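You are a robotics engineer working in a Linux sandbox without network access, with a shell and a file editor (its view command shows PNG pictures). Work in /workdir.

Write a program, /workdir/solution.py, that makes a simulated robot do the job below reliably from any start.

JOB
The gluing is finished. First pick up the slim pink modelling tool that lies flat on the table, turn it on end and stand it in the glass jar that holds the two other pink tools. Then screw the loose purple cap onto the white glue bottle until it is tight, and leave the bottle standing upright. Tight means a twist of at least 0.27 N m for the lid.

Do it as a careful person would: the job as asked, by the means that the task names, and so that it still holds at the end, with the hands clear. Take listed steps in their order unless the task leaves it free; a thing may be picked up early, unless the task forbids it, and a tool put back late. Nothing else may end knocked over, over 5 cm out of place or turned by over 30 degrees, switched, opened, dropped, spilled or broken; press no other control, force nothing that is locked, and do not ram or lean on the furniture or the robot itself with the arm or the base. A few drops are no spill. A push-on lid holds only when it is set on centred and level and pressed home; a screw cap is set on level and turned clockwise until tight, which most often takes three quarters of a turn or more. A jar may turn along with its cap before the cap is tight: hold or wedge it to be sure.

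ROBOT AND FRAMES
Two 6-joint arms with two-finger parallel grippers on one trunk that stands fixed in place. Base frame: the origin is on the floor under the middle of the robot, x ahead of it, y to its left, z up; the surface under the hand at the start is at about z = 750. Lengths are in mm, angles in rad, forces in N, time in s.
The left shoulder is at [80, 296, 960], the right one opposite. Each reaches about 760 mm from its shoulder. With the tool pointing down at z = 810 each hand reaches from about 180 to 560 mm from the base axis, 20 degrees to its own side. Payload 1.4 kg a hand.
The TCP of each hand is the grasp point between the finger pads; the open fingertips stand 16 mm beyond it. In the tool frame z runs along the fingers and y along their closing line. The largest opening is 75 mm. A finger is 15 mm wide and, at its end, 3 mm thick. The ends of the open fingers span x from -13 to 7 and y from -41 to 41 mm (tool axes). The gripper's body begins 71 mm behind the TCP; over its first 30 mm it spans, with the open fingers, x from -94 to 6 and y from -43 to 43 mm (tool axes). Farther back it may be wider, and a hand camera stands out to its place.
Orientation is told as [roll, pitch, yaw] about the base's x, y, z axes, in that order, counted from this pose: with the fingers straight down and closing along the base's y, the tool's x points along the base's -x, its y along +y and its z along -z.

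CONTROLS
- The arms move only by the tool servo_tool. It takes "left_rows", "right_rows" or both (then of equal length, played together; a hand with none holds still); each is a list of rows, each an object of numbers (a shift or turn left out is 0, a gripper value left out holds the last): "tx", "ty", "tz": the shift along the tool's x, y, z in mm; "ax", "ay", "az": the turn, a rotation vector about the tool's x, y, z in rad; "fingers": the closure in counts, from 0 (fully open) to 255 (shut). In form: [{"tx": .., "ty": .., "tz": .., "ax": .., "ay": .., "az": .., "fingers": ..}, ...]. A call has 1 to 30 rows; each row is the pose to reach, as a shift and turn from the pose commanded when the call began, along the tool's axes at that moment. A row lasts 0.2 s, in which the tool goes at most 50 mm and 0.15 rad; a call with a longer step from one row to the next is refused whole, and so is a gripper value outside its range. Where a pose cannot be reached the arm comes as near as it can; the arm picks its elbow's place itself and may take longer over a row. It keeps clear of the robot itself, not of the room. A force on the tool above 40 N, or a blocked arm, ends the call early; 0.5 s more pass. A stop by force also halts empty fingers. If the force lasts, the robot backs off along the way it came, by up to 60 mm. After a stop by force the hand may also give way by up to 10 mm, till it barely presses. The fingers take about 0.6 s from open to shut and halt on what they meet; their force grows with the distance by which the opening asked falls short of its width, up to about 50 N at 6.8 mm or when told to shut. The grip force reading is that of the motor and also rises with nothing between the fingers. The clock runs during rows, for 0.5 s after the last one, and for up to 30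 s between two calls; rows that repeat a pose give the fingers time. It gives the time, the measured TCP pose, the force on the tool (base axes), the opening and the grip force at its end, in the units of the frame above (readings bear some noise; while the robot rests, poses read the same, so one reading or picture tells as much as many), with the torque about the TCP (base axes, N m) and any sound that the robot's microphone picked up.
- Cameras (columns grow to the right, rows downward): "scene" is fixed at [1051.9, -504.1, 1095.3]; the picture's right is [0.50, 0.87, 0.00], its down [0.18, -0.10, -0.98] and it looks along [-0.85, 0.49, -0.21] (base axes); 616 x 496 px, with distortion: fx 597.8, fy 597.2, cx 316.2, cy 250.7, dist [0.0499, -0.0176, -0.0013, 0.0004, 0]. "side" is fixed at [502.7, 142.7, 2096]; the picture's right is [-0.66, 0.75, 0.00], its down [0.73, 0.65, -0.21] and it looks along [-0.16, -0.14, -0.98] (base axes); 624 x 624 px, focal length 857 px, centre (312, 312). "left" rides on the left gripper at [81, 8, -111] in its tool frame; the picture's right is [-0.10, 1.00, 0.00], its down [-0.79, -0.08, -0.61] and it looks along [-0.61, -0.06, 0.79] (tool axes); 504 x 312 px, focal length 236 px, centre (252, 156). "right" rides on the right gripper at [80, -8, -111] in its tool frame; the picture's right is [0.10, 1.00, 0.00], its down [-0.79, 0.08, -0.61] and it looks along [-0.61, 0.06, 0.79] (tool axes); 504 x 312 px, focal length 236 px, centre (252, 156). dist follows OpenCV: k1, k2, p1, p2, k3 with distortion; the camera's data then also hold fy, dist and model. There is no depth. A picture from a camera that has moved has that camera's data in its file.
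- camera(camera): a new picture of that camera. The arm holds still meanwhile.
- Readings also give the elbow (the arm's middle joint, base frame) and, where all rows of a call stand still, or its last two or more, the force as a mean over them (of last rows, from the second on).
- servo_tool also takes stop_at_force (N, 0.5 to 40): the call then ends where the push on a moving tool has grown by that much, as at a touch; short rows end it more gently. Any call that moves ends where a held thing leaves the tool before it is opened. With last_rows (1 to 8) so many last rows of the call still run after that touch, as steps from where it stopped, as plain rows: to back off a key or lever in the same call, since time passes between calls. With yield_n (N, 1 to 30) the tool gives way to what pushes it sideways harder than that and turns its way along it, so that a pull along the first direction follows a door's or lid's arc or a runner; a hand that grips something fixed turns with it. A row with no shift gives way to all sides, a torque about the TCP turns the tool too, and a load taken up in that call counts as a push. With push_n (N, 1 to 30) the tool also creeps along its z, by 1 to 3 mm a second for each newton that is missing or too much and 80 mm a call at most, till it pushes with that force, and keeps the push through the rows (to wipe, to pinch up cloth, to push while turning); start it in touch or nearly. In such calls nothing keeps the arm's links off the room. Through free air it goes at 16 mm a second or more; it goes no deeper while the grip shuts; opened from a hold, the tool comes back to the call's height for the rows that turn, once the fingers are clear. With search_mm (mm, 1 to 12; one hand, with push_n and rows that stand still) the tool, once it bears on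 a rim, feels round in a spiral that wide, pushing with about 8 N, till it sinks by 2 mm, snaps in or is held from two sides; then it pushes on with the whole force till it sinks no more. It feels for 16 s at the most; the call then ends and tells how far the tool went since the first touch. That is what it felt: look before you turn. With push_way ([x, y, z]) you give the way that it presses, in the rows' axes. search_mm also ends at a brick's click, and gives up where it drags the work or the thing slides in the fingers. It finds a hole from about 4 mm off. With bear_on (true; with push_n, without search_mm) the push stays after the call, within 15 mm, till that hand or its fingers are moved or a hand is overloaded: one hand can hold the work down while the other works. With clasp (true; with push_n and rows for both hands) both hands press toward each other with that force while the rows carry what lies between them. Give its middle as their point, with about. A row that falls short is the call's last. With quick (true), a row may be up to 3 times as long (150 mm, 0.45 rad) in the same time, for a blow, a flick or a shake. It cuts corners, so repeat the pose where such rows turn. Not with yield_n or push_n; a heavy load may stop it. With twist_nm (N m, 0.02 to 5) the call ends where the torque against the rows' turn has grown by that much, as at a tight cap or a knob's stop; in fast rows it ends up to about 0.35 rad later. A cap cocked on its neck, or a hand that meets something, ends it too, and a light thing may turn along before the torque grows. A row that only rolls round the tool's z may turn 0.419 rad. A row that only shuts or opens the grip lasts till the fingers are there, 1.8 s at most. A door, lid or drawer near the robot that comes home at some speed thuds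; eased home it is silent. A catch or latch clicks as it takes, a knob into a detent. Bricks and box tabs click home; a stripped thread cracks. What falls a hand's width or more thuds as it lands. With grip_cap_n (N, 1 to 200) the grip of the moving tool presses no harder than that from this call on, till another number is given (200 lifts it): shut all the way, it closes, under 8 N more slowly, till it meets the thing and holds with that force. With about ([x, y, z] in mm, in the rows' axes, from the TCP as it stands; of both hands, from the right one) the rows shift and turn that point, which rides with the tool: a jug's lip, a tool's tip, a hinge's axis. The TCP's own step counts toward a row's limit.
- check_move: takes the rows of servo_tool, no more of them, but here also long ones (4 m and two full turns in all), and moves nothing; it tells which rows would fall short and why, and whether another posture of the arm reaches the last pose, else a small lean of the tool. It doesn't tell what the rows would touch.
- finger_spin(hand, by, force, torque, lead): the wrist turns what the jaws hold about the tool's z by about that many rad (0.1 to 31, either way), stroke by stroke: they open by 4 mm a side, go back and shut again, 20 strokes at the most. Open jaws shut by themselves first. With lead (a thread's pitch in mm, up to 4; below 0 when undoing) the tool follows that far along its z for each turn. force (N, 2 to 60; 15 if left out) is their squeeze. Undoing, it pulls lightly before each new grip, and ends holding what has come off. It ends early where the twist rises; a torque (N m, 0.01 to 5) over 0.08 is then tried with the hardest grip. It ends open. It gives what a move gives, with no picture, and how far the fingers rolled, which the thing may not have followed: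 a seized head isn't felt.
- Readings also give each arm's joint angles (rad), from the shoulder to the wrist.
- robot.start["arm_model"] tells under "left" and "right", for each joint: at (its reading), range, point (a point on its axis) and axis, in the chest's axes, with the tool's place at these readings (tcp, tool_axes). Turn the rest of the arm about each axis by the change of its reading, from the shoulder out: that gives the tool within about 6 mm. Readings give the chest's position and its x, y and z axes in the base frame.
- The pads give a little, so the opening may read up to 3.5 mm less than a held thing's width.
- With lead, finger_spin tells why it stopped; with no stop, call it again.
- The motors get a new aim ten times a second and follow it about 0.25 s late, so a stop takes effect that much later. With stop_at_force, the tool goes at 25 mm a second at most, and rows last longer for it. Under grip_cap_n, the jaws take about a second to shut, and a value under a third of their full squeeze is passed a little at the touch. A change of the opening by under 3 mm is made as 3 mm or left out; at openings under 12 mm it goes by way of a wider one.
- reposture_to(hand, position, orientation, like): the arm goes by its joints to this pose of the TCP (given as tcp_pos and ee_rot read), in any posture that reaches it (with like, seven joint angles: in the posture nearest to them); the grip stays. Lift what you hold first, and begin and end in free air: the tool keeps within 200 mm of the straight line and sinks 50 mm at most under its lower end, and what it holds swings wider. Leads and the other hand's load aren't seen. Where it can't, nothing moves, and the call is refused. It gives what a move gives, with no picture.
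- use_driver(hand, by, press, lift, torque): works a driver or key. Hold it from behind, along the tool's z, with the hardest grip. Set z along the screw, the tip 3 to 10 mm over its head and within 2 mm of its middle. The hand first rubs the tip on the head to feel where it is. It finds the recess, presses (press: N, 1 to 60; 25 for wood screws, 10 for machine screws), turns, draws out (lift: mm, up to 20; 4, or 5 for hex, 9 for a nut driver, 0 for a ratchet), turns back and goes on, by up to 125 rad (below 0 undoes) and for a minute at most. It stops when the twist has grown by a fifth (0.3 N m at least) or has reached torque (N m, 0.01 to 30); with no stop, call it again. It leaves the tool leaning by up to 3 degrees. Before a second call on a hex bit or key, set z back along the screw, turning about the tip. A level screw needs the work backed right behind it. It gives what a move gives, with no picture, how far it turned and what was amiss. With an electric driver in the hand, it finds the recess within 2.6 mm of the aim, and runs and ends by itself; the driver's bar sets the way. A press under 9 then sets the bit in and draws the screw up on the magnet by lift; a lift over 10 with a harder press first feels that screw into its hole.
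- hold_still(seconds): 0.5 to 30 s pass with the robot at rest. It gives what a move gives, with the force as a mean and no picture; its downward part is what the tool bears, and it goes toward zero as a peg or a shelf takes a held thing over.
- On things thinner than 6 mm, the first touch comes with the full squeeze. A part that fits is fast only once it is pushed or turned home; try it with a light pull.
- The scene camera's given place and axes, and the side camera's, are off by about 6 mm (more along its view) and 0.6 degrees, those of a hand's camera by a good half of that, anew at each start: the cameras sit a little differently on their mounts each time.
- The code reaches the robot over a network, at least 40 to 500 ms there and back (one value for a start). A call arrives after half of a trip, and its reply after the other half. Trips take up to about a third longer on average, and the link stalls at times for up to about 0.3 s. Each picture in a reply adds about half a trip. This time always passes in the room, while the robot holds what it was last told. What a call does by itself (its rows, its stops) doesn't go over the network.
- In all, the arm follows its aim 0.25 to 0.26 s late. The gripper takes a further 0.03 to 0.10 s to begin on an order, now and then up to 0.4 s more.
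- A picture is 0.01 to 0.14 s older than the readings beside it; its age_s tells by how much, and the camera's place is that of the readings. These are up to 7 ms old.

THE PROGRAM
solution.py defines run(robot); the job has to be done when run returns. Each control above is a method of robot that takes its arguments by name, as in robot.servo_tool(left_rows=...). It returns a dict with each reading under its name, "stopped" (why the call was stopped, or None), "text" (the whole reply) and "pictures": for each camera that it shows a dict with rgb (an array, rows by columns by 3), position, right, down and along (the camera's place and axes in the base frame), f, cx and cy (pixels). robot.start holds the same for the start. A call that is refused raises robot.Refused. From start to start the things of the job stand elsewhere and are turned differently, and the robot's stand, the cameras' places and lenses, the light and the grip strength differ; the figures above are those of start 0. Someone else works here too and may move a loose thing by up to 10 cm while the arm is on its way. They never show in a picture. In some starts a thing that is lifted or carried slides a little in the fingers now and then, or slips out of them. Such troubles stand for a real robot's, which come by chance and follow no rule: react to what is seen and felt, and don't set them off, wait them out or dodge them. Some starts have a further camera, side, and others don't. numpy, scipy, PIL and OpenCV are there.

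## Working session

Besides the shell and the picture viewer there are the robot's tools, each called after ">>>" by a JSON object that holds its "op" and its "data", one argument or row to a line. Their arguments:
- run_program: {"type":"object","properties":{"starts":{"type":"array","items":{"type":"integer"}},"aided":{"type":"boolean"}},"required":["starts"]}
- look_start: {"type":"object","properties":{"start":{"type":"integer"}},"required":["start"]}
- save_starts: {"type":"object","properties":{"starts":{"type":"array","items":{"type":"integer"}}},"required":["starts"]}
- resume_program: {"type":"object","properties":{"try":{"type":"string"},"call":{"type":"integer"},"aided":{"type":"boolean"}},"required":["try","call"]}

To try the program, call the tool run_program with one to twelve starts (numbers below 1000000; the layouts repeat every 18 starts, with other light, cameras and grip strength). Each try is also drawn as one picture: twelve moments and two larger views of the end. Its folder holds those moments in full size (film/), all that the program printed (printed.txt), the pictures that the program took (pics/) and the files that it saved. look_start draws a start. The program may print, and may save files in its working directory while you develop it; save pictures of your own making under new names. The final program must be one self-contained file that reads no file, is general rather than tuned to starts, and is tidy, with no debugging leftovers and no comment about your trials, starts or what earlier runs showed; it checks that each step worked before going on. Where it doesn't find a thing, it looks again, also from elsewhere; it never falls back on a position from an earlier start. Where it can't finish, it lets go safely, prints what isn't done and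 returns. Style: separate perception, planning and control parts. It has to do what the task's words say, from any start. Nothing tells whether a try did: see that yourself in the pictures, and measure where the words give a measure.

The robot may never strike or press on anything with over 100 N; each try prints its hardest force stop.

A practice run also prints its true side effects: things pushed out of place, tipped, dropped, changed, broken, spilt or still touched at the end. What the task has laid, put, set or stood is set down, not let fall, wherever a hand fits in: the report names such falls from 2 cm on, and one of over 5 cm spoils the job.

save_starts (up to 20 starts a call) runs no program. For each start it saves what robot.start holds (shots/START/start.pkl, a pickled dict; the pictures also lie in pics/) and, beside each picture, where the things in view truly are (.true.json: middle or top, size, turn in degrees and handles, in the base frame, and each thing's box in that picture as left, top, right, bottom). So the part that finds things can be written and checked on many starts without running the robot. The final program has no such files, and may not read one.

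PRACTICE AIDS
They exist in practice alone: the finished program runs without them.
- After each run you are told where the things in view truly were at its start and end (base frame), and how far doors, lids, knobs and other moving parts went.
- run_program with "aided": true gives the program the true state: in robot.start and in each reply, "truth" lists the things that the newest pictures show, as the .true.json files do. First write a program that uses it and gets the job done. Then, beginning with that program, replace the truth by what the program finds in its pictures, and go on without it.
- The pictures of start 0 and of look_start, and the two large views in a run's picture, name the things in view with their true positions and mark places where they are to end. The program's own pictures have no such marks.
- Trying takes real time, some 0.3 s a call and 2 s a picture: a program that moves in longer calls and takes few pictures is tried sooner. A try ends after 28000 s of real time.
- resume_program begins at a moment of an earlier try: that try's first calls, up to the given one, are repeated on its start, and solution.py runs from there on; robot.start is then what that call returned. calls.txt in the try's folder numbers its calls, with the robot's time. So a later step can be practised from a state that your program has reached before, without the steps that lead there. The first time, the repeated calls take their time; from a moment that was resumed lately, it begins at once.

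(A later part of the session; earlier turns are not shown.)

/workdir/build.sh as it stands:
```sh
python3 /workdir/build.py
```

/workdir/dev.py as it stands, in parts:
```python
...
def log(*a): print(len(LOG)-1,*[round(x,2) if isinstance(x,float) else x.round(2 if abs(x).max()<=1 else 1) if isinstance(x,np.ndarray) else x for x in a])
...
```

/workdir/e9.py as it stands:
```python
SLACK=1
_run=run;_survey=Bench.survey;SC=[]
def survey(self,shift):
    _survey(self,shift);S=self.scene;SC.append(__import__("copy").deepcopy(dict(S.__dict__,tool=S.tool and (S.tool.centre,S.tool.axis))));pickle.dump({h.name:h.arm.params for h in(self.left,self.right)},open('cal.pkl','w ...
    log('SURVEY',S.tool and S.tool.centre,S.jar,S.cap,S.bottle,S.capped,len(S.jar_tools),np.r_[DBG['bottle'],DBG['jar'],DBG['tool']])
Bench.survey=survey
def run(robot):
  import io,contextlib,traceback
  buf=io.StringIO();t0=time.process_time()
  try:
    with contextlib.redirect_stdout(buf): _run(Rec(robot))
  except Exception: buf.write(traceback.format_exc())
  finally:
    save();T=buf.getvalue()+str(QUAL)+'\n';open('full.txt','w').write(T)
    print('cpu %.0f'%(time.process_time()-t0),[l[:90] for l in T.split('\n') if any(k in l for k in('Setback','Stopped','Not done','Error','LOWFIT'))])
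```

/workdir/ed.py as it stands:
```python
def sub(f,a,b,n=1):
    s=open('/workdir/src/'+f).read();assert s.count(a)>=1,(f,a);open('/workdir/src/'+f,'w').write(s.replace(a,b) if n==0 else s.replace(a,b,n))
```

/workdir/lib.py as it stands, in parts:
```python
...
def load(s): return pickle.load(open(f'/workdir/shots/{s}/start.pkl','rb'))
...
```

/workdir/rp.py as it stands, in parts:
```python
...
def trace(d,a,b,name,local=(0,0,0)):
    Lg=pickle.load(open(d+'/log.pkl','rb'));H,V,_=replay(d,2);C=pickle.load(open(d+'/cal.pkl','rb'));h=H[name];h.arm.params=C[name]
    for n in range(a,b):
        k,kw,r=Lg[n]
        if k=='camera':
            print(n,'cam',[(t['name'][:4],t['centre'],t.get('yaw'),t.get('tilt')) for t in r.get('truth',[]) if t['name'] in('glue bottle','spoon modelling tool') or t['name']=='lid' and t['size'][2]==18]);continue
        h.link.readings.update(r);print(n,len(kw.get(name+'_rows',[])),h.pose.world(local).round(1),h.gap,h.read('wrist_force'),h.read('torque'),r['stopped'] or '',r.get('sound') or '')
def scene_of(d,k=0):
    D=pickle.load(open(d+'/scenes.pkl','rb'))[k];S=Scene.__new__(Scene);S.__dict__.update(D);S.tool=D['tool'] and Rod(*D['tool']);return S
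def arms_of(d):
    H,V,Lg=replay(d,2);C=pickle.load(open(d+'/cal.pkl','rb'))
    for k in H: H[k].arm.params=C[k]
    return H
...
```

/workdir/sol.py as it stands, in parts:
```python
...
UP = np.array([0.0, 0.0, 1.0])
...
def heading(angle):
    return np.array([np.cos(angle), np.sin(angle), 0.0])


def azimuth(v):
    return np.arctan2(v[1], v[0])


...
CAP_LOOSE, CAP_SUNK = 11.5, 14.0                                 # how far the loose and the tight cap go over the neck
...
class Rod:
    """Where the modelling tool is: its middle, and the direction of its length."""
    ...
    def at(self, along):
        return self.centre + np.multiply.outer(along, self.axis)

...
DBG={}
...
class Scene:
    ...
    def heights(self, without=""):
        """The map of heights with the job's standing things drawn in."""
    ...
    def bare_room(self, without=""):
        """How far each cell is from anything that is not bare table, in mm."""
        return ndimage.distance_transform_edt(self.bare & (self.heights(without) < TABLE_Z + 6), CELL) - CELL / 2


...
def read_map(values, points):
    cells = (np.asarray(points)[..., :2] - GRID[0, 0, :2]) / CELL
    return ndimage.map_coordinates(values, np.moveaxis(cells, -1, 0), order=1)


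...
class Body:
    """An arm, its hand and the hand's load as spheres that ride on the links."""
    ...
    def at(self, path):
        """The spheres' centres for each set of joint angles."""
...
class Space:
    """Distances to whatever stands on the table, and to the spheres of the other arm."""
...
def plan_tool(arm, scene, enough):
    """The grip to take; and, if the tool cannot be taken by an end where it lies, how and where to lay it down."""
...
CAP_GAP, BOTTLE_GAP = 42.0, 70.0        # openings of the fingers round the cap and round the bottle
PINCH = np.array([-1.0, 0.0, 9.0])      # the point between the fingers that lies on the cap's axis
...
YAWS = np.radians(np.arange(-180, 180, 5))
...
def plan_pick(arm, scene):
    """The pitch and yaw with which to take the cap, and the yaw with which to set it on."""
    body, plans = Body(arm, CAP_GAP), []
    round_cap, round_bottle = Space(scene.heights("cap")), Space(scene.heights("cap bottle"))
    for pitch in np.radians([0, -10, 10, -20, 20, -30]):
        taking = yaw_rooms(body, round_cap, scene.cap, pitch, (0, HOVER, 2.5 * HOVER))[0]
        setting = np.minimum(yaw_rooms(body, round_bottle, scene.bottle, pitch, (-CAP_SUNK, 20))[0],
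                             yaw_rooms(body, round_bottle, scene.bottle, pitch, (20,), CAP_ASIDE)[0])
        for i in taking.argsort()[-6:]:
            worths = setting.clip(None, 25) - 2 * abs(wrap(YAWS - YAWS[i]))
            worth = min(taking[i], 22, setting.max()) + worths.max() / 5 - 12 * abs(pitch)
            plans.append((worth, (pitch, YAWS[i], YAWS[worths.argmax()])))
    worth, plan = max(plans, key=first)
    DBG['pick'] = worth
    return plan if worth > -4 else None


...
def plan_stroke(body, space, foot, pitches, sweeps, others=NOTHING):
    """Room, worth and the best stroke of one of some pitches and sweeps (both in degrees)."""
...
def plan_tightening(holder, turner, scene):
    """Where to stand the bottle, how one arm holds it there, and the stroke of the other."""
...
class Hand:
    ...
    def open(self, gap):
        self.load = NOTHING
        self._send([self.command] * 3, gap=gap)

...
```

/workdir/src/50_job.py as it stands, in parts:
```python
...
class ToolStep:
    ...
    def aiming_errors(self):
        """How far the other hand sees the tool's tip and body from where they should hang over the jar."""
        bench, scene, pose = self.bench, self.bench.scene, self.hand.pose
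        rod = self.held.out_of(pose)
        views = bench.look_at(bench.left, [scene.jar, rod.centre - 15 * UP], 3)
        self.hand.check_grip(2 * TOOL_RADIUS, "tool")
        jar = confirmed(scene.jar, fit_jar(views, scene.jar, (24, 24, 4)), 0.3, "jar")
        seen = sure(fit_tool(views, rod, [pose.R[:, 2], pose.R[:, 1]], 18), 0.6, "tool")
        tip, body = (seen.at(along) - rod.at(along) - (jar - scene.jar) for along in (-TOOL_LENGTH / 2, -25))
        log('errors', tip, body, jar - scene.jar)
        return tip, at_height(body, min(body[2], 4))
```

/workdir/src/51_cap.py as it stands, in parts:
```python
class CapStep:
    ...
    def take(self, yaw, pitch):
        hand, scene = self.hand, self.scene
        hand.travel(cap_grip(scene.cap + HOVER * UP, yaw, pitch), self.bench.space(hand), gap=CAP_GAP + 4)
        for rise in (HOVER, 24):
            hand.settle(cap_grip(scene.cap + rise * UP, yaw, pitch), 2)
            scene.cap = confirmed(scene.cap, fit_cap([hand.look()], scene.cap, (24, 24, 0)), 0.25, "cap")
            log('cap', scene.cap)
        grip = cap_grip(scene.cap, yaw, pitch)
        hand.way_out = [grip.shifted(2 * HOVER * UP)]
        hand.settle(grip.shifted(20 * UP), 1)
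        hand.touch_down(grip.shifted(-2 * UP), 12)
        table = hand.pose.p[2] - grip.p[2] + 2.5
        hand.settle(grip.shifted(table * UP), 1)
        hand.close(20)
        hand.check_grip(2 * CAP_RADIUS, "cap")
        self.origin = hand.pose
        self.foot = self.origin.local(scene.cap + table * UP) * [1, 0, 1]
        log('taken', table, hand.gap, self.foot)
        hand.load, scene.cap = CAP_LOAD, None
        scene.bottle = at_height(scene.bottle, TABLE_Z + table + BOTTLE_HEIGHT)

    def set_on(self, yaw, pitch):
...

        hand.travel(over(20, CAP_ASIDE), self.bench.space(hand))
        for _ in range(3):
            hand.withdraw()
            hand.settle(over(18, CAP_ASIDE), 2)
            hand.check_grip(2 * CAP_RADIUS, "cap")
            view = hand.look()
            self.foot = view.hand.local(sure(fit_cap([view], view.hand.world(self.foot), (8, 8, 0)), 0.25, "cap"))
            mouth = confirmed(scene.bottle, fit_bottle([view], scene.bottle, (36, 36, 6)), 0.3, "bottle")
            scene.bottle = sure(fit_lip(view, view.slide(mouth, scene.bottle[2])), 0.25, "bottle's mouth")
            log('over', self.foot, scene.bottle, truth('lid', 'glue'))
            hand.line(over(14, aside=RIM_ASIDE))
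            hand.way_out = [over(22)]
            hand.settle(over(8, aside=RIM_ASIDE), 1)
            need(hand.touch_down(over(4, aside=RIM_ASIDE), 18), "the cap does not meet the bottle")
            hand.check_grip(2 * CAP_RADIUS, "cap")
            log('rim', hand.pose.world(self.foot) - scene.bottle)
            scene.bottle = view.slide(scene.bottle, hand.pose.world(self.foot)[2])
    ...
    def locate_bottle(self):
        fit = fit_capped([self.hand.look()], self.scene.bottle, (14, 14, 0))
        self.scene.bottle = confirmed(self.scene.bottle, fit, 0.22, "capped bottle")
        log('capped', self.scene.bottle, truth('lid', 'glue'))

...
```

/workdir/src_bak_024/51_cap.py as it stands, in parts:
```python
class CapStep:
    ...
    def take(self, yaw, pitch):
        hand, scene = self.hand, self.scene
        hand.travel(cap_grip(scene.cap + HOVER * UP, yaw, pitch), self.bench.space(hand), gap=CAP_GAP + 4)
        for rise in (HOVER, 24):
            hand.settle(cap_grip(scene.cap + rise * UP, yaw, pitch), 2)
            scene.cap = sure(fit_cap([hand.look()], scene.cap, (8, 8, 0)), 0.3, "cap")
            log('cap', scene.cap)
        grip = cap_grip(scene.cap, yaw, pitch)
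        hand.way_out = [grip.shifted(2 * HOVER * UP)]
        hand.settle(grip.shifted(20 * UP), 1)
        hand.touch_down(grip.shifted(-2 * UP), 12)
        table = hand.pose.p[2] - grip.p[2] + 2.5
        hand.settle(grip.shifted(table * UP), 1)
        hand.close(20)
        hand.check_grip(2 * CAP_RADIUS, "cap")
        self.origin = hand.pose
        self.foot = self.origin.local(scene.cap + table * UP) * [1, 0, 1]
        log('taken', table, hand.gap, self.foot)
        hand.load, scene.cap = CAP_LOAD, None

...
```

```bash
cd /workdir && rm looks.pkl && python3 - <<'EOF'
from ed import sub
sub('51_cap.py','(36, 36, 6)), 0.3, "bottle")','(36, 36, 6)), 0.2, "bottle")')
sub('51_cap.py','''0.25, "bottle's mouth"''','''0.38, "bottle's mouth"''')
sub('51_cap.py','0.22, "capped bottle"','0.19, "capped bottle"')
sub('51_cap.py','0.25, "cap"','0.3, "cap"',0)
sub('50_job.py','0.3, "jar"','0.26, "jar"')
EOF
sh build.sh; grep ' tw ' runs/029_start103/full.txt; OMP_NUM_THREADS=1 python3 -c "
from rp import *
trace('runs/029_start103',562,590,'left',PINCH)
Lg=pickle.load(open('runs/029_start103/log.pkl','rb'))
print([(n,Lg[n][2]['right_finger_gap'],Lg[n][2]['right_tcp_pos']) for n in range(551,588,6)])"
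```

```text
561 tw 0.08/-0.04 0.09/-0.02 0.02/-0.01 0.09/0.02 0.13/-0.00 0.05/-0.02 0.06/-0.02 0.12/0.03 0.08/-0.00 0.04/0.03
575 tw 0.08/0.02 0.11/0.01 0.14/0.05 0.25/0.09 0.25/0.16 0.30/0.26 0.40/0.26 0.43/0.27 0.49/0.36 0.58/0.39
562 3 [432.3  89.9 901. ] 41.3 [-5.1, 2.4, -1.7] [-0.06, 0.04, 0.07]  
563 14 [435.2  90.1 899.3] 41.3 [4.5, -1.7, 0.7] [0.07, 0.02, -0.03]  
564 2 [434.   89.6 901.2] 41.3 [4.2, -1.0, 0.6] [0.05, 0.02, -0.04]  
565 6 [434.1  89.6 901.1] 28.4 [4.8, -0.5, 0.8] [0.08, 0.06, -0.03]  
566 7 [433.4  88.1 900.3] 28.4 [-5.1, 1.3, 0.1] [-0.09, -0.05, 0.08]  
567 7 [434.1  89.6 900.7] 28.4 [-5.3, 0.2, -0.3] [-0.08, -0.07, 0.11]  
568 7 [433.   87.8 900.6] 28.4 [-10.3, 2.4, -0.9] [-0.17, -0.17, 0.14]  
569 7 [434.   89.2 900.6] 28.4 [-6.1, 0.6, -0.3] [-0.06, -0.12, 0.25]  
570 7 [433.2  87.9 900.5] 28.4 [-4.7, 1.0, 0.4] [-0.11, 0.06, 0.25]  
571 7 [433.6  88.1 900.7] 28.4 [-2.5, -0.8, -0.2] [-0.14, 0.08, 0.3]  
572 7 [433.3  88.3 900.6] 28.4 [-5.5, 0.3, 0.2] [-0.09, -0.04, 0.4]  
573 7 [433.1  88.4 900.8] 28.4 [-6.3, 1.4, -0.7] [-0.19, 0.02, 0.43]  
574 7 [433.7  88.2 900.4] 28.4 [-4.7, 1.0, -0.1] [-0.17, 0.05, 0.49]  
575 7 [433.9  88.2 900.4] 28.4 [-3.3, 0.9, 0.7] [-0.07, 0.06, 0.58]  
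576 3 [433.3  92.9 899.3] 41.3 [-5.6, 1.9, 0.3] [-0.1, 0.03, 0.09]  
577 15 [434.5  89.5 899.2] 41.3 [4.7, -0.5, -0.6] [0.08, 0.0, -0.02]  
578 2 [434.   89.8 900. ] 41.3 [3.8, -1.2, -1.4] [0.06, 0.0, -0.06]  
579 2 [433.1  88.6 901.1] 41.3 [-1.8, 0.3, -2.1] [0.05, -0.05, -0.05]  
580 2 [434.8  88.8 902.7] 41.3 [-3.1, 0.5, -1.0] [0.04, -0.02, -0.01]  
581 2 [434.7  88.4 901.4] 41.3 [2.1, -0.9, 0.4] [-0.02, 0.0, 0.0]  
582 2 [433.2  89.5 900. ] 41.3 [1.1, -0.7, -0.3] [-0.01, -0.03, -0.01]  
583 6 [434.4  89.9 899.9] 28.4 [-1.0, -0.3, -0.6] [-0.03, -0.07, 0.0]  
584 0 [434.4  89.9 899.9] 28.4 [-0.7, 0.0, -0.8] [-0.06, -0.04, -0.03]  
585 0 [434.4  89.9 899.9] 28.4 [-0.2, -0.4, 1.0] [-0.05, -0.06, 0.01]  
586 0 [434.4  90.  899.9] 28.4 [-0.2, -0.3, 0.7] [-0.03, -0.04, -0.05]  
587 6 [433.1  89.8 916. ] 7.6 [-0.4, -0.3, -1.7] [0.13, -0.06, 0.05]  
588 3 [434.2  89.4 916.7] 40.8 [1.2, -0.9, -0.7] [-0.01, 0.01, -0.03]  
589 0 [434.2  89.4 916.8] 40.8 [1.7, -1.7, -1.0] [0.02, -0.01, 0.02]  
[(551, 52.1, [429.0, 97.3, 829.1]), (557, 51.8, [429.0, 97.6, 829.0]), (563, 51.8, [429.1, 97.6, 829.0]), (569, 51.8, [429.2, 97.7, 829.0]), (575, 51.8, [430.9, 96.9, 828.9]), (581, 51.8, [430.4, 97.2, 828.9]), (587, 68.9, [306.3, -396.3, 1072.0])]
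```

```bash
cd /workdir && cat > t34.py <<'EOF'
from rp import *
import copy
rng=np.random.default_rng(int(sys.argv[2]));what=sys.argv[1]
for d in ['029_start%d'%s for s in (100,101,105,109,112,113,107,108)]:
    S0=scene_of('runs/'+d,0);H=arms_of('runs/'+d);A={k:getattr(v,'arm',v) for k,v in H.items()}
    for rep in range(int(sys.argv[3])):
        S=copy.deepcopy(S0)
        for tr in range(2000):
            o=rng.uniform(40,100)*heading(rng.uniform(0,7))
            if what=='tool':
                T=Rod(S0.tool.centre+o,heading(azimuth(S0.tool.axis)+rng.normal()*.3))
                if read_map(S.bare_room(),T.at(np.linspace(-82,82,21))).min()>6: S.tool=T;break
            else:
                old=getattr(S0,what);setattr(S,what,None);room=S.bare_room();setattr(S,what,old+o)
                near=np.linalg.norm((S0.tool.at(np.linspace(-82,82,21))-old-o)[:,:2],axis=1).min()
                if min(near,read_map(room,(old+o)[None])[0])>dict(cap=15,bottle=27,jar=35)[what]+8: break
        else: print(d,'no place');break
        t=time.time()
        if what in('tool','jar'):
            g,r=plan_tool(A['right'],S,6);res=(g is not None,np.array(DBG['plan']))
        else:
            p=plan_pick(A['left'],S);res=(p is not None,round(DBG['pick'],1))
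            if what=='bottle':
                S.cap=None;res+=(round(plan_stroke(Body(A['left'],CAP_GAP),Space(S.heights('bottle')),S.bottle-CAP_SUNK*UP,(0,-10,10,-20,20),(40,55,70,105))[1],1),)
                q=plan_tightening(A['right'],A['left'],S);res+=(q is not None,np.array(DBG['tight'] or 0))
        print(d,what,o[:2].round(),*res,flush=True)
EOF
export OMP_NUM_THREADS=1; (python3 t34.py tool 0 2; python3 t34.py cap 0 3) > o1.txt 2>&1 & (python3 t34.py jar 0 2; python3 t34.py bottle 0 2) > o2.txt 2>&1; wait; cut -c5- o1.txt o2.txt
```

```text
start100 tool [-27. -57.] True [6.19 6.19]
start100 tool [-18. -55.] True [ 1.55 13.3  10.5  11.76 11.32]
start101 tool [-21. -38.] True [-5.73 12.15  9.36 12.   12.  ]
start101 tool [-25. -39.] True [-14.9   12.     9.23  12.    12.  ]
start105 tool [ -4. -60.] True [-0.48 10.97 10.35  8.52 10.5 ]
start105 tool [-14. -47.] True [-5.04 11.35  9.64  8.93 10.5 ]
start109 tool [-12.  45.] True [ 1.47  3.36  4.21  1.85 12.  ]
start109 tool [-15. -42.] True [-11.63  12.87  10.07  11.52  12.  ]
start112 tool [ -4. -79.] True [ 4.31 12.79 10.85 10.08 11.61]
start112 tool [-28. -46.] True [-10.8   12.14   9.36  12.    11.96]
start113 tool [  2. -92.] True [ 2.07 13.25 10.48 11.52 11.25]
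start113 tool [-17. -79.] True [8.12 8.12]
start107 tool [-24. -64.] True [ 5.73 12.7   9.94 12.   11.25]
start107 tool [-21. -68.] True [10.5 10.5]
start108 tool [-26. -48.] True [ 0.36 14.15 11.25 11.52 12.  ]
start108 tool [-22. -50.] True [-2.2  12.73  9.92 11.76 12.  ]
start100 cap [42.  5.] True 10.0
start100 cap [88.  9.] False -11.0
start100 cap [70. 19.] True -4.0
start101 cap [89. 21.] False -7.9
start101 cap [-73. -55.] True 26.9
start101 cap [ 16. -45.] True 16.2
start105 cap [69. -4.] True 0.1
start105 cap [63. -3.] True 3.0
start105 cap [-18. -50.] True 26.5
start109 cap [ 40. -20.] True 14.9
start109 cap [85. 37.] True 3.0
start109 cap [ 51. -44.] True 4.2
start112 cap [50. 19.] True 14.2
start112 cap [12. 63.] True 0.1
start112 cap [-28. -36.] True 27.0
start113 cap [ -0. -58.] True 27.0
start113 cap [49. 16.] True 2.3
start113 cap [46. 42.] True 2.4
start107 cap [76. 16.] True 7.1
start107 cap [61. 26.] True 7.6
start107 cap [60. 49.] True 10.9
start108 cap [-97.  -8.] True 7.7
start108 cap [-81. -29.] True 22.1
start108 cap [ 51. -51.] True 11.0
start100 jar [83. 55.] True [-19.76   6.06   5.4    7.77   4.58]
start100 jar [12. 63.] True [-17.94  10.56   8.26   8.64  10.81]
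start101 jar [-7. 55.] True [-23.71   9.48   7.33   9.89   8.62]
start101 jar [-21.  43.] True [-24.32   9.3    7.18   7.73  10.5 ]
start105 jar [-56.  14.] True [-2.43  3.83  2.52  3.48  9.71]
start105 jar [-34.  22.] True [-2.43  4.95  4.42  3.48  9.71]
start109 jar [61. 75.] True [-12.71   7.61   6.82   5.9    7.87]
start109 jar [-62.   8.] True [-23.06   4.43   4.4    5.9    3.3 ]
start112 jar [-48.  72.] True [-2.4   9.65  7.68  7.57  9.69]
start112 jar [17. 56.] True [-7.26  9.55  7.49  7.57  9.69]
start113 jar [15. 57.] True [-2.03  7.47  6.08  5.89  6.92]
start113 jar [86. 47.] True [-3.5   5.21  3.96  5.89  5.06]
start107 jar [-46.  21.] True [-12.08   6.31   4.97   7.39   4.87]
start107 jar [-42.  17.] True [-12.08   6.31   4.97   7.39   4.87]
start108 jar [60. 74.] True [-3.5  11.32  9.04  8.83 12.  ]
start108 jar [29. 64.] True [-3.5  11.32  9.04  8.83 12.  ]
start100 bottle [ 16. -45.] True 13.1 24.7 True [14.99  4.27  4.27]
start100 bottle [ 27. -59.] True 16.4 19.1 True [14.99  4.24  3.94]
start101 bottle [ 18. -43.] True 15.5 17.6 True [18.58  6.28  6.28]
start101 bottle [ 17. -39.] True 14.1 17.9 True [18.58  5.75  5.75]
start105 bottle [-34.  22.] True 12.4 20.1 True [14.46 14.74 13.81]
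start105 bottle [ -6. -44.] True 8.1 22.5 True [16.04 14.73 14.73]
start109 bottle [17. 56.] True 22.4 31.9 True [18.35 14.61 14.61]
start109 bottle [32. 76.] True 22.4 38.8 True [17.85 14.63 14.63]
start112 bottle [-44. -27.] True 20.3 19.7 True [ 7.31 16.62  7.31]
start112 bottle [-28. -36.] True 12.4 18.0 True [13.21 14.6  13.21]
start113 bottle [ 10. -47.] True 11.4 19.5 True [12.73  6.72  6.72]
start113 bottle [ 37. -59.] True 11.5 32.6 True [12.98  4.52  4.52]
start107 bottle [ 18. -90.] True 9.2 19.7 True [17.18 14.44 14.44]
start107 bottle [ 11. -41.] True 16.4 36.0 True [17.18 12.91 12.91]
start108 bottle [  1. -51.] True 16.5 20.1 True [17.03 13.47 13.47]
start108 bottle [-39. -37.] True 19.5 15.7 True [15.02 14.77 12.45]
```

```bash
cd /workdir && python3 - <<'EOF'
from ed import sub
sub('37_capplans.py','np.radians([0, -10, 10, -20, 20, -30])','np.radians([0, -10, 10, -20, 20, -30, 30, -40, 40])')
sub('37_capplans.py','''            worth = min(taking[i], 22, setting.max()) + worths.max() / 5 - 12 * abs(pitch)
            plans.append((worth, (pitch, YAWS[i], YAWS[worths.argmax()])))
    worth, plan = max(plans, key=first)
    DBG['pick'] = worth
    return plan if worth > -4 else None
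''','''            room = min(taking[i], setting.max())
            if room > -3:
                worth = min(room, 22) + worths.max() / 5 - 12 * abs(pitch)
                plans.append((worth, (pitch, YAWS[i], YAWS[worths.argmax()])))
    DBG['pick'] = max(plans, key=first, default=(-99,))[0]
    return max(plans, key=first, default=(0, None))[1]
''')
EOF
sh build.sh; sed -i "s/round(DBG\['pick'\],1))/round(DBG['pick'],1),p and np.degrees(p))/" t34.py; OMP_NUM_THREADS=1 python3 t34.py cap 0 3 | cut -c5-; cat sol.py dev.py e9.py > solution.py
```

```text
start100 cap [42.  5.] True 10.0 [ -30. -145.  115.]
start100 cap [88.  9.] True -6.1 [ -40. -145.  115.]
start100 cap [70. 19.] True -4.0 [ -30. -145.  115.]
start101 cap [89. 21.] False -99 None
start101 cap [-73. -55.] True 26.9 [   0. -135. -115.]
start101 cap [ 16. -45.] True 16.2 [ -20. -125. -110.]
start105 cap [69. -4.] True 0.1 [ -10. -150.   95.]
start105 cap [63. -3.] True 3.0 [ -20. -150.  100.]
start105 cap [-18. -50.] True 26.5 [   0. -135. -145.]
start109 cap [ 40. -20.] True 14.9 [ -10. -140.   30.]
start109 cap [85. 37.] True 3.0 [ 0. 20. 20.]
start109 cap [ 51. -44.] True 4.2 [   0. -135.  -25.]
start112 cap [50. 19.] True 14.2 [ -20. -140.  110.]
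start112 cap [12. 63.] True -4.3 [ -30. -100.  110.]
start112 cap [-28. -36.] True 27.0 [   0. -120. -120.]
start113 cap [ -0. -58.] True 27.0 [   0. -115. -120.]
start113 cap [49. 16.] True 2.3 [ -30. -150.  105.]
start113 cap [46. 42.] True 2.4 [ -30. -125.  105.]
start107 cap [76. 16.] True 7.1 [-10.  60.  60.]
start107 cap [61. 26.] True 7.6 [ 0. 40. 40.]
start107 cap [60. 49.] True 10.9 [ -20. -130.  105.]
start108 cap [-97.  -8.] True 7.7 [ -20. -135.  115.]
start108 cap [-81. -29.] True 22.1 [ -10. -140. -130.]
start108 cap [ 51. -51.] True 11.0 [ -30. -155.  120.]
```

```bash
cd /workdir && wc -l src/* && cat build.sh build.py && ls runs | tail -5
```

```text
   16 src/00_head.py
  208 src/10_geometry.py
   65 src/20_views.py
  167 src/21_calib.py
  295 src/22_things.py
  134 src/23_heights.py
   53 src/25_scene.py
  128 src/30_space.py
   53 src/35_plans.py
  129 src/36_toolplans.py
  130 src/37_capplans.py
  193 src/40_control.py
  169 src/50_job.py
  224 src/51_cap.py
   44 src/52_run.py
 2008 total
python3 /workdir/build.py
import glob,re
parts=[open(f).read().strip('\n') for f in sorted(glob.glob('/workdir/src/*.py'))]
text='\n\n\n'.join(parts)+'\n'
open('/workdir/sol.py','w').write(text)
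clean='\n'.join(l for l in text.split('\n') if not re.match(r'\s*(log\(|DBG)',l) and not l.endswith('#dev'))
open('/workdir/final.py','w').write(re.sub(r'\n{4,}','\n\n\n',clean))
029_start107
029_start108
029_start109
029_start112
029_start113
```

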